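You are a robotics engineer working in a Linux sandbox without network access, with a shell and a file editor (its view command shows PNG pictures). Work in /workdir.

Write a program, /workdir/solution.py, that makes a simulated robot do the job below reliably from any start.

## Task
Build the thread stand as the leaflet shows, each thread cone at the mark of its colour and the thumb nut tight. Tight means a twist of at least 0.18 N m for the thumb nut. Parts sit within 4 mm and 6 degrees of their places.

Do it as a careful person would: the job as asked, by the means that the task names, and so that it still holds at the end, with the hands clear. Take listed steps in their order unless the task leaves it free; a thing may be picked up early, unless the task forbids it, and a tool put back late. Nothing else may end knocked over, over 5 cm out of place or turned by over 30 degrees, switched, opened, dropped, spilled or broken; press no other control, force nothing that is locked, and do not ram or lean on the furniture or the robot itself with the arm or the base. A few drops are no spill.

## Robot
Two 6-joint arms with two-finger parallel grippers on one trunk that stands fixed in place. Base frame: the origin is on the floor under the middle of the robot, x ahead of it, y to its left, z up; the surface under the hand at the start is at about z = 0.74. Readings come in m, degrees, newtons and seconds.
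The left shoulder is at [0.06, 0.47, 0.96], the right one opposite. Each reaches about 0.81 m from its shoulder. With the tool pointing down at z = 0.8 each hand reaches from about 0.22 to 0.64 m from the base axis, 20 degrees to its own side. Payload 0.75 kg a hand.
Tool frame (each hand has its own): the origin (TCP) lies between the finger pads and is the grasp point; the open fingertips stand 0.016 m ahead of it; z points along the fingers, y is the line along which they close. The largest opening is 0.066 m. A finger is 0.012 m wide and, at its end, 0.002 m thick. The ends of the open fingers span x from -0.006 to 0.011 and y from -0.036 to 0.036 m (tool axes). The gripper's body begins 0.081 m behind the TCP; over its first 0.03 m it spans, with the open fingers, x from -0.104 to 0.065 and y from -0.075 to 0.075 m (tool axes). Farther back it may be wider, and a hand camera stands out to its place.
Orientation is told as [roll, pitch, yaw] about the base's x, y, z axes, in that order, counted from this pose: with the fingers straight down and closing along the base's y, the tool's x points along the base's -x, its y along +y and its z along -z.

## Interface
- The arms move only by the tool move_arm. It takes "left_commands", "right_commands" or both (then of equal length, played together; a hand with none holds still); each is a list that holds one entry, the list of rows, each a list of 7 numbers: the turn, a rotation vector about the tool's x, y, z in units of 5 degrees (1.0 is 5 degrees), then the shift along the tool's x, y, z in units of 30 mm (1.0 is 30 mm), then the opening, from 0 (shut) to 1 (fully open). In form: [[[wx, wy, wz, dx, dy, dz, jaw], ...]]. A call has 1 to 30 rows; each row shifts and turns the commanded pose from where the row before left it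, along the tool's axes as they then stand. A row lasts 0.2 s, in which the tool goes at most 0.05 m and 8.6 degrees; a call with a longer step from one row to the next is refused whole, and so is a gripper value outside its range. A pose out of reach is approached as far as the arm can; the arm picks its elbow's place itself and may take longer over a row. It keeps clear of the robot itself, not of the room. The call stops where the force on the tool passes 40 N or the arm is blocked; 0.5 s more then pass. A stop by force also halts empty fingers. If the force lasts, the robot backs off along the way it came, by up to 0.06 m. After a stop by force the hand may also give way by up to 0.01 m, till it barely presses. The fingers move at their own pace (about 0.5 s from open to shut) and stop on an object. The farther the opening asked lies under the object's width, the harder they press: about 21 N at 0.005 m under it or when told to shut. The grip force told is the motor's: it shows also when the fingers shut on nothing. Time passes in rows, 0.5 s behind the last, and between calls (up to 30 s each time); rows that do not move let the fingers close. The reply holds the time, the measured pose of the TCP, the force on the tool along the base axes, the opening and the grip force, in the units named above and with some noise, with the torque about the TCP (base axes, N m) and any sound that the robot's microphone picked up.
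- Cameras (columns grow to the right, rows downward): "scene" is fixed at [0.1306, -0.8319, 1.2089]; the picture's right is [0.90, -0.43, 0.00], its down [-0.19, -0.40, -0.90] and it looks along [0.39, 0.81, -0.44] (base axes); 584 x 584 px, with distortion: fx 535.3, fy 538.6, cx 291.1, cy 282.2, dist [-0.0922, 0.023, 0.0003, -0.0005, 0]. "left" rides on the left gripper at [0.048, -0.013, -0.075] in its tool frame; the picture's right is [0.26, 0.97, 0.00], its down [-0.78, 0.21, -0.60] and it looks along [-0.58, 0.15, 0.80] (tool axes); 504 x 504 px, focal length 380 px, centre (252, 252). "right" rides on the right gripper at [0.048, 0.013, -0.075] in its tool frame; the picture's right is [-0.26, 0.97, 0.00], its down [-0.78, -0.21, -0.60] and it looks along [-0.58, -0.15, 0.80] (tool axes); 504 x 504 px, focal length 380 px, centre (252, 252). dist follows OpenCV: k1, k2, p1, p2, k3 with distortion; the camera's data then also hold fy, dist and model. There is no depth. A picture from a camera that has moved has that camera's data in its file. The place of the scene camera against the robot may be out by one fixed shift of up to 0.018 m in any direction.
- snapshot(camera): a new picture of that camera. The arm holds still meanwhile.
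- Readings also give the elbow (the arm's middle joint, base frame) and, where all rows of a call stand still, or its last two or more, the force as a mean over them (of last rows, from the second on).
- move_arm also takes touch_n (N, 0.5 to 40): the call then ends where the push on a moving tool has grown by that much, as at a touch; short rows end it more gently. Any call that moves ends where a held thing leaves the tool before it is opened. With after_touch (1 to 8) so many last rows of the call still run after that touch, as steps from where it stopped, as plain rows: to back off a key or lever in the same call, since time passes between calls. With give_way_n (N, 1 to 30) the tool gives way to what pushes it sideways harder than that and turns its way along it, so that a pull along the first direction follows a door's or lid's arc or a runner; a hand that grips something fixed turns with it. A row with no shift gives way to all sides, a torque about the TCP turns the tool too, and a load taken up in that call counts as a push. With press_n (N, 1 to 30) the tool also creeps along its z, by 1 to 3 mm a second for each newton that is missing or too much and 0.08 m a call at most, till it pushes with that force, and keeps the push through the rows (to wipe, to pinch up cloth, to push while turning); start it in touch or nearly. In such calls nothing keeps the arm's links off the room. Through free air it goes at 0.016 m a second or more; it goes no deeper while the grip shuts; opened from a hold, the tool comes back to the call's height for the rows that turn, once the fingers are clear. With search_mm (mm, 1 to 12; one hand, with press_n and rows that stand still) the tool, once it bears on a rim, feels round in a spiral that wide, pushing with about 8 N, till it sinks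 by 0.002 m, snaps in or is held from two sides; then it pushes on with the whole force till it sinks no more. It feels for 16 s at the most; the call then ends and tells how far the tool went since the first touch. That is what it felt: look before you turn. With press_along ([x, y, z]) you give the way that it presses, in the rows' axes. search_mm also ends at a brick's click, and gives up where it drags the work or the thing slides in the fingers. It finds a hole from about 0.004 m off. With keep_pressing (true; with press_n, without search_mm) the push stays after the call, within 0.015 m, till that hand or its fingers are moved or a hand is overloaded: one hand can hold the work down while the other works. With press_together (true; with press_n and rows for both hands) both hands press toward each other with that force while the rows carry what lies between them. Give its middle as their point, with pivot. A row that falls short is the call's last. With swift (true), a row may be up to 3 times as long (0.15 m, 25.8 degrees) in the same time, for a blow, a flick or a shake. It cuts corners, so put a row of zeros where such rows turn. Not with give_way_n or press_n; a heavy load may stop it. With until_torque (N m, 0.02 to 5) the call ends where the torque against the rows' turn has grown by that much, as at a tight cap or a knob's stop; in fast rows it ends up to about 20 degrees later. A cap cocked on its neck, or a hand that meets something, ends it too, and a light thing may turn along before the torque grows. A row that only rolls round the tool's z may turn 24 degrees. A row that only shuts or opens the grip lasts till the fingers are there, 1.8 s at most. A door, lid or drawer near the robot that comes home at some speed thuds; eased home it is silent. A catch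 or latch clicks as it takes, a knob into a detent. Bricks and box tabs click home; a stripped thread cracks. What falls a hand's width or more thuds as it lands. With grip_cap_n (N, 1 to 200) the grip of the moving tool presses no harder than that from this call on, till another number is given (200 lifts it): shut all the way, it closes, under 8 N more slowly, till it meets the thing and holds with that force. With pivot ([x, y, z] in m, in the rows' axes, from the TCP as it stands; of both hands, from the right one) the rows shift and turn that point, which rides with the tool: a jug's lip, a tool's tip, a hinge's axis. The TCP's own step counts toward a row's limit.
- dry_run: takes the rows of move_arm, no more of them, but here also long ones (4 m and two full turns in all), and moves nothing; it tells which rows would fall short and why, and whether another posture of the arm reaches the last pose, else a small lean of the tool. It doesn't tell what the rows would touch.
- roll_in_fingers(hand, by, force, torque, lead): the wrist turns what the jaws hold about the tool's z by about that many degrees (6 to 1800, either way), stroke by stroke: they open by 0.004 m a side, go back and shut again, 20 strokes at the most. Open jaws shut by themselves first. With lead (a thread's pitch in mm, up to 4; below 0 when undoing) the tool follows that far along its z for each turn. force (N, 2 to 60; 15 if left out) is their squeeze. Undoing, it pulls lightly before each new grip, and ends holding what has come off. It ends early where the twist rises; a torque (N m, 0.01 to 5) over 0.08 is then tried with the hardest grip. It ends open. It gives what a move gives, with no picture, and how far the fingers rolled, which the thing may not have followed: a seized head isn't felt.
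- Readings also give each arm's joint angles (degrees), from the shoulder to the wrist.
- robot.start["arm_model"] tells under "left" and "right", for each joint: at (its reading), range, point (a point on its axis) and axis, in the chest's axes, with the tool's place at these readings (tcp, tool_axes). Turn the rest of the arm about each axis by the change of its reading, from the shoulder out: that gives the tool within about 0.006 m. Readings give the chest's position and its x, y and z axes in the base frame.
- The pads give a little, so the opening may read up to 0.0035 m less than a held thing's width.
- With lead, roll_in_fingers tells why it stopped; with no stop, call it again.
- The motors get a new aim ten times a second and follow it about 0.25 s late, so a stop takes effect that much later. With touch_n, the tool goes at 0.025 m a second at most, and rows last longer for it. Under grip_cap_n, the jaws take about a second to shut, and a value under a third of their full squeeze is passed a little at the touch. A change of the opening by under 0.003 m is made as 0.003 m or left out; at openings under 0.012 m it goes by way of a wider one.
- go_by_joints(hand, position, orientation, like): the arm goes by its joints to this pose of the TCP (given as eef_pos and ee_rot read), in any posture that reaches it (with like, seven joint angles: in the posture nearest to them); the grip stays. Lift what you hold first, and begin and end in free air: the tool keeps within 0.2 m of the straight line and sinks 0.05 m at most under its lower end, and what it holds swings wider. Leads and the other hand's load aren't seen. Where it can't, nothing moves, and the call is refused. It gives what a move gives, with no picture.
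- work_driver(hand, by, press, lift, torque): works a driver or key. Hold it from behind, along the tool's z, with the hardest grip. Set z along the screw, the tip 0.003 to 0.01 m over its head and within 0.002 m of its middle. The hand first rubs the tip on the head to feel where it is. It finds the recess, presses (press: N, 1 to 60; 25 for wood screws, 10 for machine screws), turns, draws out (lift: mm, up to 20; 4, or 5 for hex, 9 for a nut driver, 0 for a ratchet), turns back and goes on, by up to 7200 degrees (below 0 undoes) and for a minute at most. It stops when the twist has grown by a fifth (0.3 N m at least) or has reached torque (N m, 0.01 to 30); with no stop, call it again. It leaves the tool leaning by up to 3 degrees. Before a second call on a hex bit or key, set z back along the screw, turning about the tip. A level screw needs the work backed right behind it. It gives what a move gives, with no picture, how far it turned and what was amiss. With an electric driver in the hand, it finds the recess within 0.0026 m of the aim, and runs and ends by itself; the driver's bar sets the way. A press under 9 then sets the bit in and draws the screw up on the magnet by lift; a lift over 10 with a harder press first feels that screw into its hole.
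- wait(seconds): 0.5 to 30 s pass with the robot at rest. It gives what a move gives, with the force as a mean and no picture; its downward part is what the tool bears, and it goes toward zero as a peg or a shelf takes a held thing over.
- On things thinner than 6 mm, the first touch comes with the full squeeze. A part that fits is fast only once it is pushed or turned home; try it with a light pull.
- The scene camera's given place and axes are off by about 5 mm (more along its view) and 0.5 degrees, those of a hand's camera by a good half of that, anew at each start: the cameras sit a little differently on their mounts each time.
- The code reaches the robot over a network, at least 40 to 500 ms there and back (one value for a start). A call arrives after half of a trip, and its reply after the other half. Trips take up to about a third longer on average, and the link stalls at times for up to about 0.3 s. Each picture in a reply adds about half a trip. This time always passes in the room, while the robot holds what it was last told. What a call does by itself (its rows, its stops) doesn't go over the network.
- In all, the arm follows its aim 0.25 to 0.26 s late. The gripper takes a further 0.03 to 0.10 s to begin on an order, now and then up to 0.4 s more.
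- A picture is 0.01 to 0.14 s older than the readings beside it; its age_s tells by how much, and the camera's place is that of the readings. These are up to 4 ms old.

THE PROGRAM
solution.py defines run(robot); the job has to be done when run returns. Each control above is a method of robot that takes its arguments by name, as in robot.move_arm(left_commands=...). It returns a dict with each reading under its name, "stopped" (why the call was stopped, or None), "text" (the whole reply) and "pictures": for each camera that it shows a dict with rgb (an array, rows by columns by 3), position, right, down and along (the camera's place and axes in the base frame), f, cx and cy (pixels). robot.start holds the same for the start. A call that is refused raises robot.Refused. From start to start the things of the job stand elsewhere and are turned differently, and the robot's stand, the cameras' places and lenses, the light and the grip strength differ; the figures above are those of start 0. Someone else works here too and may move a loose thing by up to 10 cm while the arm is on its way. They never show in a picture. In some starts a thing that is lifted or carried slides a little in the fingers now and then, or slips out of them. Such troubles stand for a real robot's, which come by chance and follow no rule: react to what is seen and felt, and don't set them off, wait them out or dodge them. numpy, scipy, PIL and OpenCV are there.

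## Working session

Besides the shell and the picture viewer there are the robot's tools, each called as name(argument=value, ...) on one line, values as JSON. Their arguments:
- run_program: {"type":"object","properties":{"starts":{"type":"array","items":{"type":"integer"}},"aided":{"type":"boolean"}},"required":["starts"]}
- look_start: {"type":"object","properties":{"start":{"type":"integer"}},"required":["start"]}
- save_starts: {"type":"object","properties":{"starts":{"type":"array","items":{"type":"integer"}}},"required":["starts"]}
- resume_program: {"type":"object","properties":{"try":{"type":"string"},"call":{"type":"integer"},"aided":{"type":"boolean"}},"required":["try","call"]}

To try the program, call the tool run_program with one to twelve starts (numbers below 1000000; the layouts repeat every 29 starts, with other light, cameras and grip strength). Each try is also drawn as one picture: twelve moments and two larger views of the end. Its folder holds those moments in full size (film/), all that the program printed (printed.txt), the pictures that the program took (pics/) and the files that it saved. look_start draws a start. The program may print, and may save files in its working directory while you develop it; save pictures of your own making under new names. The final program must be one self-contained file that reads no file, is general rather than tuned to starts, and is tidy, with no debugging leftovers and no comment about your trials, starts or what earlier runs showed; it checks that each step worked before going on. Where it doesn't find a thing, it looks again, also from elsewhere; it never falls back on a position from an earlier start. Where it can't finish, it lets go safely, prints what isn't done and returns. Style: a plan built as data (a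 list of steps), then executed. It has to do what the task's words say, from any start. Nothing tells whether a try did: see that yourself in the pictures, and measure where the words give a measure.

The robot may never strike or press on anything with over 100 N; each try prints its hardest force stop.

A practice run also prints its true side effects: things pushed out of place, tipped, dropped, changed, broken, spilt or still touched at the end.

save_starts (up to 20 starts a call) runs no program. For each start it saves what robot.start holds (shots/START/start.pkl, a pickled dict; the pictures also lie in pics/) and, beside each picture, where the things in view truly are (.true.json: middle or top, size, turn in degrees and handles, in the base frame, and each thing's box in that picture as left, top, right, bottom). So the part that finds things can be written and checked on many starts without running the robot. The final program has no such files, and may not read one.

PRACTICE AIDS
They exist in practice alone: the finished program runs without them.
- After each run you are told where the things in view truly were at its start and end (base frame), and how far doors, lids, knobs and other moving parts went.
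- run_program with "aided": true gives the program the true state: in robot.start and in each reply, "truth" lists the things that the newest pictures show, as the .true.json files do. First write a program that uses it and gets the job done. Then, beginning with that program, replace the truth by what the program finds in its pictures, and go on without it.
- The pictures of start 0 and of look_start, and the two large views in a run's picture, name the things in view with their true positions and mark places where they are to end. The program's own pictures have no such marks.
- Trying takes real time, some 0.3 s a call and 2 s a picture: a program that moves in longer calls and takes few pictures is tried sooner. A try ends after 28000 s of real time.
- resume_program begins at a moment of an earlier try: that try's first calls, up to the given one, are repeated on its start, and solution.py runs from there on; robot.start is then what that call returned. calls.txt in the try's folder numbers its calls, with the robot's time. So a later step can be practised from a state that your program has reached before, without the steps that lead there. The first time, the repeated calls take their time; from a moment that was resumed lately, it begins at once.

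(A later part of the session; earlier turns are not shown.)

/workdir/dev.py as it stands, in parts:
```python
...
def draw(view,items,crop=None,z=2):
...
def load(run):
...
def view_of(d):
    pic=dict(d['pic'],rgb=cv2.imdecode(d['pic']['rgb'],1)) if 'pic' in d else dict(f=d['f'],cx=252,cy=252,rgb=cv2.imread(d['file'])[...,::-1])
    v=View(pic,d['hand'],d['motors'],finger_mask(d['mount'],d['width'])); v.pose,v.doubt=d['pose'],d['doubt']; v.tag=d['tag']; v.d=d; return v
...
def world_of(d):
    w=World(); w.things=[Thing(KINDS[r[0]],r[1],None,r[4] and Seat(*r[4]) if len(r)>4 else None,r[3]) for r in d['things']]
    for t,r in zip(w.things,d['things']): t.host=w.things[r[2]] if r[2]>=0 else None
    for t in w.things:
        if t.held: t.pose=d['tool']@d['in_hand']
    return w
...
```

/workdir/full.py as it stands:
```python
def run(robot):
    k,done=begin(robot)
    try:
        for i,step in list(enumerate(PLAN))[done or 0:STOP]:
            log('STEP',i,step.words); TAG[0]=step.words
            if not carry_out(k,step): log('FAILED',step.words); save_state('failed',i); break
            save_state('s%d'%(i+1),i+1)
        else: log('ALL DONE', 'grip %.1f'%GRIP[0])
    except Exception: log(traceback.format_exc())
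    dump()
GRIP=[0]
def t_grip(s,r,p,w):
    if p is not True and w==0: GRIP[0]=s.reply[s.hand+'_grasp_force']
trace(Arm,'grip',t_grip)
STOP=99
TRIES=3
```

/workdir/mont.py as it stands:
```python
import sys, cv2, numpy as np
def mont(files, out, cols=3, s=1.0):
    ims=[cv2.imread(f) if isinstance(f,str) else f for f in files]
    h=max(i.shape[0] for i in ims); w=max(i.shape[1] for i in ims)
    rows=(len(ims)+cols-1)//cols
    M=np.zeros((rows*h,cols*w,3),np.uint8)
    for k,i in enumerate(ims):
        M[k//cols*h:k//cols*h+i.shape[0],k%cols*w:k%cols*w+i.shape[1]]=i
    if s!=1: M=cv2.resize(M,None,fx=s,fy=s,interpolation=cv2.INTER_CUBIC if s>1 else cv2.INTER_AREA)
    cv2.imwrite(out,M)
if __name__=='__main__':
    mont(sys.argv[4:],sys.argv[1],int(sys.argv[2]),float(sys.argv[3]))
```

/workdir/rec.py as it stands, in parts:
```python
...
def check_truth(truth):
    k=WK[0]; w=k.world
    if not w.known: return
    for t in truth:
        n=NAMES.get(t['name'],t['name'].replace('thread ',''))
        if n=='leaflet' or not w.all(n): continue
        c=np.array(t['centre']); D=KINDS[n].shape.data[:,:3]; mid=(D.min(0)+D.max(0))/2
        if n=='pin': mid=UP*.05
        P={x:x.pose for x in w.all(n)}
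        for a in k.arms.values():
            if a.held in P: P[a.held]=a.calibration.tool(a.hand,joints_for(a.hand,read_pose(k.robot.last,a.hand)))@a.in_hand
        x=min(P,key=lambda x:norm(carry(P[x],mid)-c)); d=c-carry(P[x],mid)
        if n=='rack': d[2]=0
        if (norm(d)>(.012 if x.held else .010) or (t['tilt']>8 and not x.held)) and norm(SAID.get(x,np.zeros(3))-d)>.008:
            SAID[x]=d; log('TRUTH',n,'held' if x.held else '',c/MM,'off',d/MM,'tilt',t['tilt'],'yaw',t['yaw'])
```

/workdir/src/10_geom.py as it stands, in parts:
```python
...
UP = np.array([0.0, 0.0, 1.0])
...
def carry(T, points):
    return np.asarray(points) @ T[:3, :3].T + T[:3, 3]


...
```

run_program(starts=[1,3,4,5,6,7,10,11], aided=true)

```text
start 1: the program ran to its end; ended at 1937 s after 894 calls; force stops 0; side effects: none; picture: runs/027_start1/film.png
truly, at the start (base frame, m): thread stand base middle [0.504, 0.096, 0.768], turned -93.0 degrees; spool pin middle [0.548, -0.119, 0.796], turned -88.0 degrees; spool plate middle [0.329, -0.206, 0.744], turned 170.0 degrees; cone holder middle [0.399, 0.325, 0.759], turned -16.0 degrees; blue thread cone middle [0.49, 0.412, 0.795], turned -14.0 degrees; spool pin middle [0.549, -0.154, 0.796], turned -88.0 degrees; spool plate middle [0.634, -0.409, 0.744], turned 64.0 degrees; cone holder middle [0.449, 0.479, 0.759], turned -159.0 degrees; orange thread cone middle [0.677, 0.383, 0.795], turned 3.0 degrees; spool pin middle [0.55, -0.189, 0.796], turned -88.0 degrees; spool plate middle [0.326, -0.374, 0.744], turned -67.0 degrees; cone holder middle [0.301, 0.349, 0.759], turned 94.0 degrees; red thread cone middle [0.507, 0.325, 0.795], turned -82.0 degrees; spool pin middle [0.551, -0.224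, 0.796], turned -88.0 degrees; spool plate middle [0.692, -0.224, 0.744], turned -165.0 degrees; cone holder middle [0.363, 0.267, 0.759], turned 13.0 degrees
truly, at the end (base frame, m): thread stand base middle [0.325, -0.044, 0.768], turned -88.0 degrees; spool plate middle [0.31, 0.066, 0.776], turned 173.0 degrees; blue thread cone middle [0.31, 0.066, 0.836], turned -59.0 degrees; spool pin middle [0.288, -0.059, 0.756], turned -39.0 degrees; spool plate middle [0.317, -0.083, 0.776], turned 127.0 degrees; orange thread cone middle [0.314, -0.01, 0.836], turned -58.0 degrees; red thread cone middle [0.316, -0.082, 0.836], turned -141.0 degrees; spool plate middle [0.317, -0.155, 0.776], turned -35.0 degrees; green thread cone middle [0.317, -0.158, 0.836], turned -103.0 degrees; lower mast middle [0.371, -0.043, 0.82], turned 2.0 degrees; upper mast middle [0.37, -0.043, 0.914], turned 2.0 degrees; thread guide middle [0.343, -0.043, 0.956], turned -88.0 degrees; thumb nut middle [0.369, -0.043, 0.974], turned 68.0 degrees; pin block middle [0.549, -0.217, 0.754], turned -88.0 degrees

start 3: the program ran to its end; ended at 844 s after 324 calls; force stops 1, the hardest at 40 N; side effects: none; picture: runs/027_start3/film.png
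truly, at the start (base frame, m): thread stand base middle [0.394, 0.09, 0.768], turned -87.0 degrees; spool pin middle [0.459, -0.105, 0.796], turned -91.0 degrees; spool plate middle [0.239, -0.181, 0.744], turned -119.0 degrees; cone holder middle [0.209, 0.316, 0.759], turned 127.0 degrees; blue thread cone middle [0.35, 0.339, 0.795], turned -111.0 degrees; spool pin middle [0.459, -0.14, 0.796], turned -91.0 degrees; spool plate middle [0.378, -0.139, 0.744], turned 39.0 degrees; cone holder middle [0.262, 0.405, 0.759], turned 87.0 degrees; orange thread cone middle [0.619, 0.397, 0.795], turned -112.0 degrees; spool pin middle [0.458, -0.175, 0.796], turned -91.0 degrees; spool plate middle [0.221, -0.317, 0.744], turned -90.0 degrees; cone holder middle [0.304, 0.496, 0.759], turned 145.0 degrees; red thread cone middle [0.44, 0.303, 0.795], turned 36.0 degrees; spool pin middle [0.458, -0.21, 0.796], turned -91.0 degrees; spool plate middle [0.309, -0.296, 0.744], turned 161.0 degrees; cone holder middle [0.458, 0.41, 0.759], turned -4.0 degrees
truly, at the end (base frame, m): thread stand base middle [0.29, -0.024, 0.768], turned -87.0 degrees; spool pin middle [0.257, 0.04, 0.767], turned -5.0 degrees; spool plate middle [0.555, -0.344, 0.744], turned 74.0 degrees; cone holder middle [0.209, 0.316, 0.759], turned 127.0 degrees; blue thread cone middle [0.35, 0.339, 0.795], turned -111.0 degrees; spool pin middle [0.458, -0.14, 0.796], turned -90.0 degrees; spool plate middle [0.373, -0.404, 0.744], turned 8.0 degrees; orange thread cone middle [0.619, 0.397, 0.795], turned -112.0 degrees; spool pin middle [0.458, -0.175, 0.796], turned -90.0 degrees; spool plate middle [0.221, -0.317, 0.744], turned -90.0 degrees; cone holder middle [0.304, 0.496, 0.759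], turned 145.0 degrees; red thread cone middle [0.44, 0.303, 0.795], turned 36.0 degrees; spool pin middle [0.458, -0.21, 0.796], turned -90.0 degrees; spool plate middle [0.309, -0.296, 0.744], turned 161.0 degrees; cone holder middle [0.458, 0.41, 0.759], turned -4.0 degrees; green thread cone middle [0.48, 0.517, 0.795], turned 53.0 degrees

start 4: the program ran to its end; ended at 1902 s after 744 calls; force stops 0; side effects: none; picture: runs/027_start4/film.png
truly, at the start (base frame, m): thread stand base middle [0.445, 0.037, 0.768], turned -92.0 degrees; spool pin middle [0.5, -0.165, 0.796], turned -90.0 degrees; spool plate middle [0.32, -0.164, 0.744], turned 75.0 degrees; cone holder middle [0.277, 0.333, 0.759], turned 101.0 degrees; blue thread cone middle [0.339, 0.261, 0.795], turned -123.0 degrees; spool pin middle [0.5, -0.2, 0.796], turned -90.0 degrees; spool plate middle [0.287, -0.271, 0.744], turned 107.0 degrees; cone holder middle [0.256, 0.28, 0.759], turned -65.0 degrees; orange thread cone middle [0.612, 0.358, 0.795], turned 100.0 degrees; spool pin middle [0.5, -0.235, 0.796], turned -90.0 degrees; spool plate middle [0.6, -0.241, 0.744], turned -161.0 degrees; cone holder middle [0.352, 0.39, 0.759], turned -58.0 degrees; red thread cone middle [0.432, 0.328, 0.795], turned 92.0 degrees; spool pin middle [0.5, -0.27, 0.796], turned -90.0 degrees; spool plate middle [0.392, -0.302, 0.744], turned 101.0 degrees; cone holder middle [0.467, 0.441, 0.759], turned 40.0 degrees
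truly, at the end (base frame, m): thread stand base middle [0.291, -0.024, 0.768], turned -85.0 degrees; spool pin middle [0.269, 0.086, 0.802], turned -95.0 degrees; spool plate middle [0.268, 0.085, 0.776], turned 63.0 degrees; cone holder middle [0.269, 0.085, 0.8], turned 76.0 degrees; blue thread cone middle [0.381, 0.499, 0.795], turned -94.0 degrees; spool pin middle [0.276, 0.012, 0.802], turned -84.0 degrees; spool plate middle [0.282, -0.061, 0.776], turned 124.0 degrees; cone holder middle [0.276, 0.012, 0.8], turned -91.0 degrees; orange thread cone middle [0.612, 0.358, 0.795], turned 100.0 degrees; spool pin middle [0.282, -0.062, 0.802], turned -23.0 degrees; cone holder middle [0.283, -0.061, 0.8], turned -109.0 degrees; red thread cone middle [0.432, 0.328, 0.795], turned 92.0 degrees; spool plate middle [0.276, 0.012, 0.776], turned -178.0 degrees; green thread cone middle [0.289, -0.135, 0.836], turned -7.0 degrees; lower mast middle [0.5, -0.355, 0.813], turned -90.0 degrees; thread guide middle [0.55, 0.483, 0.751], turned 46.0 degrees

start 5: the program ran to its end; ended at 1802 s after 717 calls; force stops 0; side effects: none; picture: runs/027_start5/film.png
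truly, at the start (base frame, m): thread stand base middle [0.477, 0.04, 0.768], turned -89.0 degrees; spool pin middle [0.543, -0.152, 0.796], turned -92.0 degrees; spool plate middle [0.342, -0.181, 0.744], turned -10.0 degrees; cone holder middle [0.303, 0.353, 0.759], turned -108.0 degrees; blue thread cone middle [0.371, 0.331, 0.795], turned -90.0 degrees; spool pin middle [0.541, -0.187, 0.796], turned -92.0 degrees; spool plate middle [0.431, -0.249, 0.744], turned 24.0 degrees; cone holder middle [0.314, 0.232, 0.759], turned 57.0 degrees; orange thread cone middle [0.618, 0.42, 0.795], turned -150.0 degrees; spool pin middle [0.54, -0.222, 0.796], turned -92.0 degrees; spool plate middle [0.653, -0.408, 0.744], turned 37.0 degrees; cone holder middle [0.381, 0.264, 0.759], turned -40.0 degrees; red thread cone middle [0.563, 0.315, 0.795], turned 128.0 degrees; spool pin middle [0.539, -0.257, 0.796], turned -92.0 degrees; spool plate middle [0.434, -0.34, 0.744], turned 20.0 degrees; cone holder middle [0.405, 0.452, 0.759], turned -137.0 degrees
truly, at the end (base frame, m): thread stand base middle [0.324, -0.05, 0.768], turned -85.0 degrees; spool plate middle [0.309, -0.015, 0.776], turned 70.0 degrees; blue thread cone middle [0.371, 0.331, 0.795], turned -90.0 degrees; spool plate middle [0.302, 0.059, 0.776], turned 45.0 degrees; cone holder middle [0.316, -0.089, 0.8], turned 34.0 degrees; orange thread cone middle [0.618, 0.42, 0.795], turned -150.0 degrees; spool pin middle [0.309, -0.014, 0.802], turned -23.0 degrees; spool plate middle [0.322, -0.162, 0.776], turned 93.0 degrees; red thread cone middle [0.563, 0.315, 0.795], turned 128.0 degrees; spool pin middle [0.315, -0.088, 0.802], turned -121.0 degrees; spool plate middle [0.316, -0.088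, 0.776], turned 10.0 degrees; cone holder middle [0.309, -0.015, 0.8], turned 153.0 degrees; green thread cone middle [0.322, -0.162, 0.836], turned 101.0 degrees; lower mast middle [0.535, -0.344, 0.813], turned -91.0 degrees; upper mast middle [0.536, -0.299, 0.813], turned -91.0 degrees; thread guide middle [0.595, 0.507, 0.751], turned 0.0 degrees

start 6: the program ran to its end; ended at 1639 s after 769 calls; force stops 0; side effects: none; picture: runs/027_start6/film.png
truly, at the start (base frame, m): thread stand base middle [0.44, 0.068, 0.768], turned -97.0 degrees; spool pin middle [0.5, -0.165, 0.796], turned -90.0 degrees; spool plate middle [0.422, -0.146, 0.744], turned -122.0 degrees; cone holder middle [0.455, 0.281, 0.759], turned -60.0 degrees; blue thread cone middle [0.334, 0.392, 0.795], turned -119.0 degrees; spool pin middle [0.5, -0.2, 0.796], turned -90.0 degrees; spool plate middle [0.419, -0.264, 0.744], turned -12.0 degrees; cone holder middle [0.224, 0.101, 0.759], turned 112.0 degrees; orange thread cone middle [0.52, 0.315, 0.795], turned -90.0 degrees; spool pin middle [0.5, -0.235, 0.796], turned -90.0 degrees; spool plate middle [0.265, -0.302, 0.744], turned -91.0 degrees; cone holder middle [0.445, 0.439, 0.759], turned -122.0 degrees; red thread cone middle [0.372, 0.301, 0.795], turned 110.0 degrees; spool pin middle [0.5, -0.27, 0.796], turned -90.0 degrees; spool plate middle [0.331, -0.395, 0.744], turned 169.0 degrees; cone holder middle [0.453, 0.342, 0.759], turned 17.0 degrees
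truly, at the end (base frame, m): thread stand base middle [0.287, -0.023, 0.768], turned -85.0 degrees; spool plate middle [0.271, 0.013, 0.776], turned -58.0 degrees; blue thread cone middle [0.265, 0.088, 0.836], turned -158.0 degrees; spool plate middle [0.265, 0.087, 0.776], turned -39.0 degrees; orange thread cone middle [0.271, 0.014, 0.836], turned -143.0 degrees; spool plate middle [0.284, -0.135, 0.776], turned -60.0 degrees; red thread cone middle [0.278, -0.061, 0.836], turned 69.0 degrees; spool plate middle [0.278, -0.061, 0.776], turned -140.0 degrees; green thread cone middle [0.286, -0.137, 0.836], turned 78.0 degrees; lower mast middle [0.332, -0.019, 0.82], turned 6.0 degrees; upper mast middle [0.332, -0.019, 0.914], turned 7.0 degrees; thread guide middle [0.305, -0.022, 0.956], turned -84.0 degrees; thumb nut middle [0.332, -0.019, 0.974], turned -6.0 degrees; pin block middle [0.494, -0.265, 0.754], turned -89.0 degrees

start 7: the program ran to its end; ended at 866 s after 400 calls; force stops 0; side effects: none; picture: runs/027_start7/film.png
truly, at the start (base frame, m): thread stand base middle [0.447, 0.024, 0.768], turned -93.0 degrees; spool pin middle [0.548, -0.201, 0.796], turned -93.0 degrees; spool plate middle [0.46, -0.317, 0.744], turned 133.0 degrees; cone holder middle [0.367, 0.434, 0.759], turned -166.0 degrees; blue thread cone middle [0.343, 0.241, 0.795], turned 11.0 degrees; spool pin middle [0.546, -0.236, 0.796], turned -93.0 degrees; spool plate middle [0.266, -0.206, 0.744], turned 56.0 degrees; cone holder middle [0.571, 0.299, 0.759], turned 17.0 degrees; orange thread cone middle [0.459, 0.335, 0.795], turned -15.0 degrees; spool pin middle [0.544, -0.271, 0.796], turned -93.0 degrees; spool plate middle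 [0.41, -0.445, 0.744], turned -144.0 degrees; cone holder middle [0.469, 0.499, 0.759], turned -69.0 degrees; red thread cone middle [0.437, 0.254, 0.795], turned -86.0 degrees; spool pin middle [0.543, -0.306, 0.796], turned -93.0 degrees; spool plate middle [0.248, -0.44, 0.744], turned 73.0 degrees; cone holder middle [0.514, 0.226, 0.759], turned -101.0 degrees
truly, at the end (base frame, m): thread stand base middle [0.296, -0.029, 0.768], turned -87.0 degrees; spool pin middle [0.279, 0.081, 0.802], turned -93.0 degrees; cone holder middle [0.367, 0.434, 0.759], turned -166.0 degrees; blue thread cone middle [0.333, 0.538, 0.795], turned 71.0 degrees; spool plate middle [0.282, 0.008, 0.776], turned 135.0 degrees; cone holder middle [0.571, 0.299, 0.759], turned 17.0 degrees; orange thread cone middle [0.459, 0.335, 0.795], turned -15.0 degrees; spool pin middle [0.282, 0.008, 0.802], turned -28.0 degrees; spool plate middle [0.279, 0.082, 0.776], turned -97.0 degrees; cone holder middle [0.469, 0.499, 0.759], turned -69.0 degrees; red thread cone middle [0.301, 0.328, 0.795], turned -84.0 degrees; spool pin middle [0.289, -0.14, 0.802], turned -102.0 degrees; spool plate middle [0.248, -0.44, 0.744], turned 73.0 degrees; cone holder middle [0.514, 0.226, 0.759], turned -101.0 degrees; green thread cone middle [0.67, 0.376, 0.795], turned -57.0 degrees; lower mast middle [0.538, -0.392, 0.813], turned -92.0 degrees

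start 10: the program ran to its end; ended at 1616 s after 800 calls; force stops 0; side effects: none; picture: runs/027_start10/film.png
truly, at the start (base frame, m): thread stand base middle [0.454, 0.052, 0.768], turned -87.0 degrees; spool pin middle [0.477, -0.15, 0.796], turned -86.0 degrees; spool plate middle [0.579, -0.281, 0.744], turned -113.0 degrees; cone holder middle [0.35, 0.449, 0.759], turned -160.0 degrees; blue thread cone middle [0.415, 0.377, 0.795], turned -115.0 degrees; spool pin middle [0.48, -0.185, 0.796], turned -86.0 degrees; spool plate middle [0.362, -0.177, 0.744], turned 3.0 degrees; cone holder middle [0.377, 0.29, 0.759], turned -22.0 degrees; orange thread cone middle [0.5, 0.321, 0.795], turned 53.0 degrees; spool pin middle [0.483, -0.22, 0.796], turned -86.0 degrees; spool plate middle [0.288, -0.361, 0.744], turned 99.0 degrees; red thread cone middle [0.269, 0.251, 0.795], turned -5.0 degrees; spool pin middle [0.485, -0.255, 0.796], turned -86.0 degrees; spool plate middle [0.398, -0.422, 0.744], turned -37.0 degrees; cone holder middle [0.286, 0.393, 0.759], turned -127.0 degrees; green thread cone middle [0.665, 0.369, 0.795], turned -60.0 degrees
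truly, at the end (base frame, m): thread stand base middle [0.294, -0.024, 0.768], turned -85.0 degrees; spool pin middle [0.272, 0.085, 0.802], turned -89.0 degrees; spool plate middle [0.279, 0.012, 0.776], turned -3.0 degrees; blue thread cone middle [0.273, 0.084, 0.836], turned -157.0 degrees; spool plate middle [0.273, 0.085, 0.776], turned -8.0 degrees; orange thread cone middle [0.281, 0.01, 0.836], turned -1.0 degrees; spool plate middle [0.291, -0.135, 0.776], turned 122.0 degrees; red thread cone middle [0.287, -0.064, 0.836], turned -35.0 degrees; spool plate middle [0.285, -0.062, 0.776], turned 22.0 degrees; green thread cone middle [0.292, -0.138, 0.836], turned -112.0 degrees; lower mast middle [0.339, -0.02, 0.82], turned -84.0 degrees; upper mast middle [0.339, -0.02, 0.914], turned 5.0 degrees; thread guide middle [0.312, -0.023, 0.956], turned -85.0 degrees; thumb nut middle [0.338, -0.02, 0.974], turned -148.0 degrees; pin block middle [0.48, -0.25, 0.754], turned -85.0 degrees

start 11: the program ran to its end; ended at 429 s after 159 calls; force stops 0; side effects: none; picture: runs/027_start11/film.png
truly, at the start (base frame, m): thread stand base middle [0.512, 0.054, 0.768], turned -90.0 degrees; spool pin middle [0.54, -0.168, 0.796], turned -88.0 degrees; spool plate middle [0.311, -0.144, 0.744], turned -32.0 degrees; cone holder middle [0.411, 0.359, 0.759], turned 99.0 degrees; blue thread cone middle [0.416, 0.294, 0.795], turned -14.0 degrees; spool pin middle [0.542, -0.203, 0.796], turned -88.0 degrees; spool plate middle [0.432, -0.178, 0.744], turned 147.0 degrees; cone holder middle [0.382, 0.206, 0.759], turned 179.0 degrees; orange thread cone middle [0.675, 0.362, 0.795], turned 92.0 degrees; spool pin middle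 [0.543, -0.238, 0.796], turned -88.0 degrees; spool plate middle [0.646, -0.31, 0.744], turned 6.0 degrees; cone holder middle [0.364, 0.416, 0.759], turned 171.0 degrees; red thread cone middle [0.532, 0.308, 0.795], turned -170.0 degrees; spool pin middle [0.545, -0.273, 0.796], turned -88.0 degrees; spool plate middle [0.424, -0.331, 0.744], turned 142.0 degrees; cone holder middle [0.454, 0.418, 0.759], turned -1.0 degrees
truly, at the end (base frame, m): thread stand base middle [0.373, 0.059, 0.768], turned -91.0 degrees; spool pin middle [0.54, -0.168, 0.796], turned -88.0 degrees; spool plate middle [0.348, -0.426, 0.744], turned -61.0 degrees; cone holder middle [0.411, 0.359, 0.759], turned 99.0 degrees; blue thread cone middle [0.416, 0.294, 0.795], turned -14.0 degrees; spool pin middle [0.542, -0.203, 0.796], turned -88.0 degrees; spool plate middle [0.468, -0.457, 0.744], turned 103.0 degrees; cone holder middle [0.32, 0.293, 0.759], turned -151.0 degrees; orange thread cone middle [0.675, 0.362, 0.795], turned 92.0 degrees; spool pin middle [0.543, -0.238, 0.796], turned -88.0 degrees; spool plate middle [0.646, -0.31, 0.744], turned 6.0 degrees; cone holder middle [0.364, 0.416, 0.759], turned 171.0 degrees; red thread cone middle [0.532, 0.308, 0.795], turned -170.0 degrees; spool pin middle [0.545, -0.273, 0.796], turned -88.0 degrees; spool plate middle [0.424, -0.331, 0.744], turned 142.0 degrees; green thread cone middle [0.691, 0.441, 0.795], turned -165.0 degrees
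```

```bash
cd /workdir; sort -k2 -n mem.log | tail -1; awk '{s+=$3;n++}END{print "mean load",s/n}' mem.log; cat > ev.sh <<'E'
#!/bin/bash
# ev.sh run : the notable events of each start
for d in $(ls -dv runs/$1*); do echo "== $d $(grep ' state ' $d/dev.txt | tail -1)"; awk '/ STEP /{st=$0; sub(/^\[[0-9]+\] STEP [0-9]+ /,"",st)} /PRINT|TRUTH|STOPPED|CLIPPED|SOUND|FAILED|DONE|Error|search|found at/{ if ($0 !~ /torque grew|trouble in/) print $0}' $d/dev.txt | sed 's/  */ /g; s/\[ /[/g; s/move_arm stopped in //; s/; the commanded.*//' | cut -c1-${2:-130} | head -${3:-14}; done
E
chmod +x ev.sh; ./ev.sh 027
```

```text
10:43:03 2299 5.56
mean load 0.813
== runs/027_start1 [894] state s23 t=1937 real=2553 cpu=143 mb=420
[125] TRUTH base [477. 96. 768.] off [-23.4 -3.1 -5.6] tilt 0 yaw -92.0
[132] TRUTH base [322. 98. 768.] off [-12.8 -1. -5.5] tilt 0 yaw -91.0
[158] TRUTH base [320. 69. 768.] off [3.4 -31. -5.5] tilt 0 yaw -89.0
[160] TRUTH base [324. 20. 768.] off [4.8 -23.1 -5.5] tilt 0 yaw -85.0
[252] TRUTH pin held [315. -82. 822.] off [5.3 -0.1 12.1] tilt 7 yaw -68.0
[267] TRUTH pin [314. -79. 776.] off [2.3 3. -22.8] tilt 90 yaw -26.0
[274] PRINT pin 3: the pin does not sit at its place
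[274] search pin [311.3 -79.9 752.4]
[278] found at [313. 0.5 740.1] [-0. -0. 1.]
[279] TRUTH pin [314. -79. 776.] off [5.6 -73. -26.7] tilt 90 yaw -26.0
[287] TRUTH pin held [314. -79. 776.] off [4.1 3.6 -59.5] tilt 90 yaw -26.0
[290] TRUTH pin held [314. -79. 776.] off [1.4 -1.1 -53.5] tilt 90 yaw -26.0
[296] TRUTH pin held [316. -83. 830.] off [3.5 -3.5 15.4] tilt 2 yaw -62.0
[296] TRUTH pin held [314. -79. 776.] off [1.5 0.5 -38.6] tilt 90 yaw -27.0
== runs/027_start3 [324] state failed t=844 real=806 cpu=123 mb=485
[40] STOPPED row 20 (left hand): the force on the tool passed its limit at 40 N (the readings are from after the stop)
[40] PRINT find the parts: the left arm was stopped: stopped in row 20 (left hand): the force on the tool passed its limit at 40 N
[136] PRINT slide the base within reach: the guide arm is not at its place
[136] search guide arm [213.5 64.8 739.8]
[139] found at [214.1 -13.2 739.8] [-0. 0. 1.]
[173] TRUTH base [365. 90. 768.] off [-28.6 -1. -5.8] tilt 0 yaw -87.0
[175] TRUTH base [318. 91. 768.] off [-19. -0.4 -5.5] tilt 0 yaw -89.0
[203] TRUTH base [284. 59. 768.] off [2.4 -32.8 -5.3] tilt 0 yaw -89.0
[205] TRUTH base [289. 13. 768.] off [2.6 -23.1 -5.5] tilt 0 yaw -85.0
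[207] TRUTH base [291. -21. 768.] off [1.2 -14.9 -5.5] tilt 0 yaw -87.0
[245] TRUTH pin held [457. -106. 824.] off [1. -0.3 -18.9] tilt 0 yaw -95.0
[296] TRUTH pin held [274. 82. 821.] off [2.8 4.9 21.5] tilt 14 yaw -74.0
[299] TRUTH pin [257. 40. 767.] off [-15.7 -45.6 -30.4] tilt 103 yaw -5.0
[306] PRINT pin 1: the pin does not sit at its place
== runs/027_start4 [744] state failed t=1901 real=2498 cpu=156 mb=419
[67] TRUTH plate [324. -114. 745.] off [5.6 53.3 0.4] tilt 0 yaw 72.0
[67] TRUTH orange cone [612. 358. 795.] off [-5.5 7.7 -5.2] tilt 0 yaw 100.0
[68] TRUTH plate [327. -81. 744.] off [8.6 86.3 -0.6] tilt 0 yaw 72.0
[68] PRINT slide the base within reach: the plate is not at its place
[68] search plate [318.4 -167.3 740. ]
[70] found at [329.3 -67.1 739.6] [-0. 0. 1.]
[88] TRUTH green cone [661. 439. 795.] off [-6.5 8. -5.5] tilt 0 yaw 64.0
[102] TRUTH blue cone [381. 499. 795.] off [-6.9 4.6 -5.7] tilt 0 yaw -94.0
[136] TRUTH base [417. 37. 768.] off [-29.5 5.1 -5.6] tilt 0 yaw -92.0
[142] TRUTH base [282. 34. 768.] off [-19. 2. -5.5] tilt 0 yaw -89.0
[167] TRUTH base [285. 10. 768.] off [1.9 -22. -5.8] tilt 0 yaw -88.0
[628] STOPPED row 24 (left hand): the held thing left the tool
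[629] PRINT cone 4: the left arm was stopped: stopped in row 24 (left hand): the held thing left the tool
[630] search green cone [290.2 -141.6 740. ]
== runs/027_start5 [717] state failed t=1802 real=2407 cpu=140 mb=426
[64] TRUTH orange cone [618. 420. 795.] off [7.5 -4.5 -5.4] tilt 0 yaw -150.0
[114] TRUTH base [448. 40. 768.] off [-25.2 -2.8 -5.9] tilt 0 yaw -89.0
[145] TRUTH base [322. 14. 768.] off [6.1 -29.6 -5.7] tilt 0 yaw -89.0
[148] TRUTH base [324. -50. 768.] off [3.5 -16.2 -5.5] tilt 0 yaw -85.0
[607] STOPPED row 16 (left hand): the held thing left the tool
[608] PRINT cone 4: the left arm was stopped: stopped in row 16 (left hand): the held thing left the tool
[609] search green cone [320.6 -158.3 740. ]
[664] PRINT cone 4: the green cone is not to be found
[664] search green cone [320.6 -158.3 740. ]
[717] PRINT cone 4: the green cone is not to be found
[717] FAILED cone 4
== runs/027_start6 [769] state s23 t=1639 real=2370 cpu=135 mb=420
[112] TRUTH base [414. 68. 768.] off [-29.5 2. -5.6] tilt 0 yaw -96.0
[143] TRUTH base [282. 42. 768.] off [-1.4 -24.3 -5.4] tilt 0 yaw -88.0
[146] TRUTH base [287. -23. 768.] off [-1.9 -12.1 -5.5] tilt 0 yaw -85.0
[768] PRINT The thumb nut took a twist of about 0.31 N m.
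[769] ALL DONE grip 33.2
== runs/027_start7 [400] state failed t=866 real=920 cpu=129 mb=437
[80] TRUTH holder [367. 434. 759.] off [8.7 -6. -0. ] tilt 0 yaw -166.0
[80] TRUTH orange cone [459. 335. 795.] off [8.3 -6.6 -5.4] tilt 0 yaw -15.0
[80] TRUTH holder [469. 499. 759.] off [9.1 -6.6 -0.1] tilt 0 yaw -69.0
[80] TRUTH red cone [437. 254. 795.] off [6.5 -6. -5.4] tilt 0 yaw -86.0
[80] TRUTH green cone [670. 376. 795.] off [7.4 -7.8 -5.6] tilt 0 yaw -57.0
[82] TRUTH holder [571. 299. 759.] off [7. -7.3 -0. ] tilt 0 yaw 17.0
[104] TRUTH blue cone held [333. 540. 824.] off [9.6 -4.2 -6. ] tilt 0 yaw 71.0
[161] TRUTH base [419. 25. 768.] off [-23.7 -4.7 -5.7] tilt 0 yaw -93.0
[164] TRUTH base [352. 27. 768.] off [-15.6 -3.1 -5.5] tilt 0 yaw -92.0
[193] TRUTH base [292. -1. 768.] off [8.3 -31.7 -5.7] tilt 0 yaw -89.0
[195] TRUTH base [296. -29. 768.] off [5.2 -9.5 -5.5] tilt 0 yaw -87.0
[382] CLIPPED ["right hand out of reach, approached as far as the arm can: row 3 (row 3: the arm would meet the robot's body; shor
[383] PRINT plate 4: it found no way there; nothing moved
[394] CLIPPED ["right hand out of reach, approached as far as the arm can: row 3 (row 3: the arm would meet the robot's body; shor
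== runs/027_start10 [800] state s23 t=1616 real=2469 cpu=166 mb=417
[135] TRUTH base [427. 53. 768.] off [-24.7 1.6 -6.4] tilt 0 yaw -88.0
[168] TRUTH base [287. 26. 768.] off [6.4 -25.4 -5.9] tilt 0 yaw -89.0
[276] TRUTH plate [328. -239. 744.] off [-30.2 36.7 -1.1] tilt 0 yaw -12.0
[277] PRINT plate 1: the plate is not at its place
[277] search plate [358.2 -275.7 740.5]
[280] found at [317.6 -231.9 740. ] [-0. -0. 1.]
[799] PRINT The thumb nut took a twist of about 0.29 N m.
[800] ALL DONE grip 23.2
== runs/027_start11 [159] state failed t=428 real=459 cpu=80 mb=434
[141] TRUTH base [483. 54. 768.] off [-26.9 -1.3 -5.6] tilt 0 yaw -90.0
[142] TRUTH base [461. 55. 768.] off [-19.1 0.8 -5.5] tilt 0 yaw -90.0
[146] STOPPED row 6 (left hand): the held thing left the tool
[152] PRINT slide the base within reach: the arms were stopped: stopped in row 6 (left hand): the held thing left the tool
[156] PRINT slide the base within reach: the base was not at its place
[159] PRINT slide the base within reach: the base was not at its place
[159] FAILED slide the base within reach
```

```bash
cd /workdir && sed -i "s/        if n=='pin': mid=UP\*.05/        if n=='pin': mid=UP*.05\n        if 'cone' in n or n=='base': mid=UP*D[:,2].max()\/2\n        if n=='base' and 'slide' in STEP[0]: continue/; s/^SAID={}/SAID={}; STEP=['']/; s/(.012 if x.held else .010)/(.012 if x.held else .013)/" rec.py && sed -i "s/TAG\[0\]=step.words/TAG[0]=STEP[0]=step.words/" full.py; seg(){ awk -v a=$2 -v b=$3 '{n=substr($1,2)+0} n>=a&&n<=b' runs/$1/dev.txt | sed 's/ sd \[.*//; s/  */ /g; s/\[ /[/g; s/move_arm stopped in //; s/; the commanded.*//' | grep -v "${4:-xxxx}" | cut -c1-${5:-125}; }; declare -f seg > fn.sh; seg 027_start1 238 330 "settle"; echo; seg 027_start3 238 310 settle
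```

```text
[238] line short [2.6 2.1 8.9 0.7 -0.8 -0. ] F [-0.4 0.4 -5.8]
[238] width 6.9 in hand [16.8 0. 89.9]
[240] held v54 True sup 0.57 n 35 [2.6 1. -0.8 -0.5 2.1 0.2]
[240] fit base v54 True sup 0.92 n 407 [-0. 0. 0. 0. -0. -0.]
[243] line short [-1.9 -3.4 -7.1 -0.7 0.3 -0.1] F [1.4 1.5 9.2]
[244] wiggle 19.0 -> 16.7
[245] wiggle 16.7 -> 15.2
[246] line short [1. 0.4 4. 0.6 -0.6 -0.1] F [0.9 0.1 -5.6]
[247] held v55 False sup 0.47 n 32 [3.1 0.6 -2.3 -0.4 2.7 0.2]
[247] fit base v55 True sup 0.91 n 419 [-0.1 0. -0.1 -0. -0. 0. ]
[249] line short [-0.2 -1.6 -3.5 -0. -0.1 -0.2] F [-0.8 0.8 6.3]
[250] wiggle 15.4 -> 13.3
[251] line short [-3.5 -5.7 -10.4 -1.3 0.8 -0.1] F [-0.9 -0.7 13.5]
[252] TRUTH pin held [315. -82. 822.] off [5.3 -0.1 12.1] tilt 7 yaw -68.0
[252] wiggle 10.4 -> 7.9
[253] wiggle 7.9 -> 5.6
[254] line short [0.4 1.3 3.8 0.8 -0.4 -0.3] F [-0.2 -0.8 -5.8]
[255] held v56 False sup 0.40 n 26 [2. 1.1 -0.4 -0.7 1.4 0.4]
[255] fit base v56 True sup 0.93 n 421 [0.2 0.2 0.1 0. 0. -0. ]
[263] line short [-0.7 -0.9 -1.3 -0.2 0.2 -0. ] F [0.4 1.8 2.5]
[264] line short [-1.6 -2.4 -5.7 -0.7 0.5 -0.4] F [0.7 2. 7.4]
[265] wiggle 5.7 -> -2.3
[265] inserted at -2.3
[267] TRUTH pin [314. -79. 776.] off [2.3 3. -22.8] tilt 90 yaw -26.0
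[268] line short [0.1 -0.9 2.3 0.2 -0.3 -0.2] F [-0.4 0.4 -5. ]
[270] fit base v57 True sup 0.85 n 605 [0. -0.3 -0.2 -0. -0.1 -0. ]
[270] alone pin v57 False sup 0.38 n 21 [0.2 -0.3 -0.2 -0.1 -0.3 -0. ]
[272] fit base v58 True sup 0.81 n 434 [-0. 0.3 0.4 -0. 0. 0. ]
[272] alone pin v58 False sup 0.20 n 13 [-0.1 0.2 0. -0.1 -0.1 0. ]
[274] fit base v59 True sup 0.82 n 538 [-0.1 0. -0. -0. 0. -0.1]
[274] alone pin v59 False sup 0.29 n 22 [0.6 -0.1 -0.3 0. 0.2 0. ]
[274] PRINT pin 3: the pin does not sit at its place
[274] search pin [311.3 -79.9 752.4]
[278] found at [313. 0.5 740.1] [-0. -0. 1.]
[278] pick pin right tilt 10 side 0 [544.2 -117. 745.2] q [36.4 51.8 50.7 -0.9 67.5 4.5]
[279] TRUTH pin [314. -79. 776.] off [5.6 -73. -26.7] tilt 90 yaw -26.0
[281] fit rack v61 True sup 0.76 n 99 [-0.9 0.1 0.4 0.1 0. 0.3]
[283] line short [-0.1 -0.6 -0.2 0.3 -0.3 -0.1] F [2.4 2.1 2.8]
[286] line short [1.8 0.9 10.7 0.5 -0.6 -0.1] F [0.3 0. -5.4]
[286] width 6.6 in hand [15.9 -0.1 90.4]
[287] TRUTH pin held [314. -79. 776.] off [4.1 3.6 -59.5] tilt 90 yaw -26.0
[288] held v62 True sup 0.80 n 43 [-1.7 0.1 -1.1 0. -0.5 0. ]
[288] fit base v62 True sup 0.87 n 390 [-0. -0.2 -0.2 0. 0. 0. ]
[290] TRUTH pin held [314. -79. 776.] off [1.4 -1.1 -53.5] tilt 90 yaw -26.0
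[296] TRUTH pin held [316. -83. 830.] off [3.5 -3.5 15.4] tilt 2 yaw -62.0
[296] TRUTH pin held [314. -79. 776.] off [1.5 0.5 -38.6] tilt 90 yaw -27.0
[296] line short [-1.3 -0.6 -0.5 0. -0.2 -0. ] F [0.9 1.1 12.6]
[297] TRUTH pin held [316. -86. 822.] off [3.7 -2.5 23.1] tilt 4 yaw -64.0
[297] TRUTH pin held [306. -76. 776.] off [-6.3 7.5 -22.9] tilt 90 yaw -28.0
[297] line short [-1.2 2.7 3.2 0.9 -0.4 0.1] F [2.2 2.2 10.6]
[297] inserted at -3.2
[298] TRUTH pin held [315. -89. 822.] off [4.5 -2.6 23.7] tilt 1 yaw -65.0
[298] TRUTH pin held [306. -76. 776.] off [-4.5 10.4 -22.3] tilt 90 yaw -28.0
[299] TRUTH pin [315. -89. 822.] off [4.5 -2.6 23.7] tilt 0 yaw -65.0
[299] TRUTH pin [306. -76. 776.] off [-4.5 10.4 -22.3] tilt 90 yaw -28.0
[300] TRUTH pin [315. -89. 822.] off [4.5 -2.6 23.7] tilt 0 yaw -65.0
[300] TRUTH pin [306. -76. 776.] off [-4.5 10.4 -22.3] tilt 90 yaw -28.0
[300] line short [4.1 5.3 13.9 2.1 -1.5 -0.2] F [0.8 0.1 -5.5]
[301] TRUTH pin [315. -89. 822.] off [4.5 -2.6 23.7] tilt 0 yaw -65.0
[301] TRUTH pin [306. -76. 776.] off [-4.5 10.4 -22.3] tilt 90 yaw -28.0
[302] TRUTH pin [315. -89. 822.] off [3.7 -8.9 19.9] tilt 0 yaw -65.0
[302] TRUTH pin [306. -76. 776.] off [-5.3 4.1 -26.1] tilt 90 yaw -28.0
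[302] fit base v63 True sup 0.77 n 590 [0.2 0. -0.3 0. 0. 0. ]
[302] alone pin v63 False sup 0.20 n 11 [0.2 1.2 1.6 -0.2 0.2 0.1]
[303] TRUTH pin [315. -89. 822.] off [3.5 -8.8 20.1] tilt 0 yaw -65.0
[303] TRUTH pin [306. -76. 776.] off [-5.5 4.2 -25.9] tilt 90 yaw -28.0
[304] TRUTH pin [315. -89. 822.] off [3.5 -8.8 20.1] tilt 0 yaw -65.0
[304] TRUTH pin [306. -76. 776.] off [-5.5 4.2 -25.9] tilt 90 yaw -28.0
[304] fit base v64 True sup 0.80 n 550 [0.1 -0.1 0.2 -0. -0. 0. ]
[304] alone pin v64 True sup 0.62 n 38 [-2.2 1.1 -0.2 -0.2 -0.5 0. ]
[304] state s5 t=731 real=747 cpu=87 mb=420
[304] STEP 5 pin 4
[304] pick pin right tilt 0 side 0 [313. 0.5 740.1] q [61.7 44.7 64.8 0. 70.4 1.6]
[305] TRUTH pin [315. -89. 822.] off [6. -10.1 20.2] tilt 0 yaw -65.0
[305] TRUTH pin [306. -76. 776.] off [-3. 2.9 -25.8] tilt 90 yaw -28.0
[306] TRUTH pin [315. -89. 822.] off [6. -10.1 20.2] tilt 0 yaw -65.0
[306] TRUTH pin [306. -76. 776.] off [-3. 2.9 -25.8] tilt 90 yaw -28.0
[306] fit pin v65 False sup 0.34 n 7 [0.8 0.3 -0.1 -0. 0. -0. ]
[306] trouble in pick : the pin is not at its place
[306] PRINT pin 4: the pin is not at its place
[306] search pin [313. 0.5 740.1]
[308] found at [250.8 36.5 740. ] [0. -0. 1.]
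[308] pick pin right tilt 0 side 0 [250.8 36.5 740. ] q [69.4 46.3 61.8 0. 71.9 -5.6]
[309] TRUTH pin [315. -89. 822.] off [6. -10.1 20.2] tilt 0 yaw -65.0
[309] TRUTH pin [306. -76. 776.] off [-3. 2.9 -25.8] tilt 90 yaw -28.0
[310] TRUTH pin [315. -89. 822.] off [6. -10.1 20.2] tilt 0 yaw -65.0
[310] TRUTH pin [306. -76. 776.] off [-3. 2.9 -25.8] tilt 90 yaw -28.0
[310] fit pin v67 False sup 0.34 n 15 [-2.2 -3.2 0. -0. -0. -0.1]
[310] trouble in pick : the pin is not at its place
[310] PRINT pin 4: the pin is not at its place
[310] search pin [250.8 36.5 740. ]
[314] found at [310.8 -86. 740. ] [-0. 0. 1.]
[314] pick pin right tilt 0 side 0 [310.8 -86. 740. ] q [57. 30.7 90.9 -0. 58.5 -48. ]
[315] TRUTH pin [315. -89. 822.] off [6. -10.1 20.2] tilt 0 yaw -65.0
[315] TRUTH pin [306. -76. 776.] off [-4.8 10. -14. ] tilt 90 yaw -28.0
[317] fit pin v69 True sup 0.66 n 23 [0.8 -2.9 0. 0. 0. 0.1]
[319] line short [0.3 -0. -1.2 -0. -0.1 0. ] F [0.3 1.3 3.8]
[322] TRUTH pin held [314. -91. 868.] off [3.2 0. 32.5] tilt 1 yaw -65.0
[322] TRUTH pin [306. -76. 776.] off [-3. 2.9 -25.8] tilt 90 yaw -28.0
[322] line short [0.5 1.5 4.2 0.5 -0.2 -0.1] F [0.2 0.3 -6.3]
[322] width 6.6 in hand [2.1 -0.3 90.8]
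[324] held v70 False sup 0.50 n 21 [1.7 1.5 -0.2 -0.8 1.8 -0. ]
[324] fit base v70 True sup 0.88 n 352 [-0.3 -0.1 0.1 -0. 0.1 0. ]
[329] line short [0.1 0.2 0.3 -0.2 0.2 -0. ] F [0.5 0.4 2.7]
[330] line short [-0.5 -0.1 -0.2 -0.2 0.2 0.2] F [1.8 1.4 3.1]
[330] inserted at 0.2

[239] line short [-0.8 -0.2 0.3 -0.3 0.2 -0.2] F [1.2 1.5 3.6]
[245] TRUTH pin held [457. -106. 824.] off [1. -0.3 -18.9] tilt 0 yaw -95.0
[245] line short [1.3 1.1 2.5 0.2 -0.2 -0.2] F [0.6 -0.5 -5.3]
[245] width 6.7 in hand [16.8 -0.2 89.7]
[247] held v64 True sup 0.76 n 48 [3.9 1.2 0.1 -0.6 2.8 0.2]
[247] fit base v64 True sup 0.94 n 189 [0. -0.1 0.2 0.1 -0. -0. ]
[251] line short [-0.9 -1.7 -5.8 -0.8 0.4 -0.1] F [3.8 13.2 2.3]
[252] wiggle 17.7 -> 17.6
[253] wiggle 17.6 -> 17.3
[254] line short [0.4 -0.8 1.4 0.2 -0.2 -0.2] F [-0.8 1.8 -5.2]
[255] held v65 True sup 0.78 n 54 [3.2 0.4 -0.1 -0.2 2.1 0.1]
[255] fit base v65 True sup 0.89 n 165 [-0.3 0.1 -0.2 0. 0.1 -0. ]
[259] line short [-0.6 -1.3 -4.9 -0.4 0.2 0.1] F [1.9 8.1 4.5]
[260] wiggle 16.8 -> 16.4
[261] wiggle 16.4 -> 16.2
[262] line short [2.7 7. 14.3 1.9 -0.8 -0.1] F [-2.9 -4.1 -14.9]
[263] held v66 True sup 0.65 n 43 [-1.6 0.9 0.8 -0.5 -0.9 0.3]
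[263] fit base v66 True sup 0.96 n 217 [-0.6 -0.5 0.5 -0.1 -0.1 0.3]
[271] line short [-0.6 -1.9 -5.1 -0.4 0.1 -0. ] F [-1. 0.3 5.6]
[272] wiggle 17.0 -> 16.3
[273] wiggle 16.3 -> 15.8
[274] line short [1.5 0.3 5.9 0.5 -0.1 -0. ] F [-0.1 2.2 -4.8]
[275] held v67 True sup 0.77 n 53 [2.5 1.2 0.5 -0.7 1.3 0.4]
[275] fit base v67 True sup 0.92 n 197 [-0.1 0. -0. 0. 0. -0. ]
[281] line short [-0.6 -2.4 -7. -0.8 0.3 -0. ] F [0.3 2.5 2.7]
[282] wiggle 18.9 -> 14.6
[283] line short [-1.4 -4.4 -14.4 -1.5 0.4 0.1] F [1.3 1.7 7.1]
[284] wiggle 14.4 -> 14.2
[285] wiggle 14.2 -> 14.0
[286] line short [-4.8 0.4 0. -0.2 0.2 0.2] F [1.9 4.3 -3.8]
[287] held v68 True sup 0.89 n 67 [4.1 -0.6 -0.3 0.3 2.6 -0.1]
[287] fit base v68 True sup 0.96 n 176 [0.1 0. -0.1 -0. -0. -0. ]
[295] line short [-2. -1.9 -3.2 -0.6 0.2 0.3] F [3. 4.9 17.8]
[296] TRUTH pin held [274. 82. 821.] off [2.8 4.9 21.5] tilt 14 yaw -74.0
[296] wiggle 15.1 -> -2.9
[297] line short [-1.7 4.2 2.9 0.7 -0.3 0.3] F [3.3 5.2 11.7]
[297] inserted at -2.9
[299] TRUTH pin [257. 40. 767.] off [-15.7 -45.6 -30.4] tilt 103 yaw -5.0
[300] line short [4.6 8.2 30.2 3.3 -1.6 -0.2] F [0.5 0.5 -4.5]
[302] fit base v69 True sup 0.70 n 226 [-0.1 -0.3 -0.1 -0. 0. -0. ]
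[302] alone pin v69 False sup 0.12 n 9 [0.4 0. 0.6 -0. 0.1 -0. ]
[304] fit base v70 True sup 0.62 n 163 [-0.1 -0.1 -0. 0. -0. -0. ]
[304] alone pin v70 False sup 0.06 n 5 [-0.6 0.2 -0. -0. -0. 0. ]
[306] fit base v71 True sup 0.65 n 158 [0.4 -0.1 -0. -0. 0. 0. ]
[306] alone pin v71 False sup 0.07 n 5 [0.2 0.1 0.2 -0. -0. 0. ]
[306] PRINT pin 1: the pin does not sit at its place
[306] search pin [271.4 86.5 752.3]
[310] found at [355.9 55.2 740. ] [-0. -0. 1.]
[310] pick pin left tilt 0 side 0 [355.9 55.2 740. ] q [-54.5 39.7 74.3 0. 66. 5.4]
```

```bash
cd /workdir && cat >> dev.py <<'E'
def crops(items,r=70,z=3,cols=4,s=1,out='v/a.png',both=True):
    """items: (run, view index); crops around the held part's middle"""
    ims=[]
    for run,i in items:
        d=load(run)['views'][i]; v=view_of(d); w=world_of(d); h=[t for t in w.things if t.held][0]
        c=(carry(h.pose,UP*h.kind.top*.25),r)
        ims.append(draw(v,[(h.kind.shape,h.pose)],c,z)); cv2.putText(ims[-1],'%s %d'%(run,i),(5,15),0,.5,(255,255,255))
        if both: ims.append(draw(v,[],c,z))
    mont(ims,out,cols,s)
E
python -c "
from dev import *
crops([('027_start1',54),('027_start1',55),('027_start1',56),('027_start3',64),('027_start3',65),('027_start3',68)],r=80,z=2,cols=4)"
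```

```text
(no output)
```

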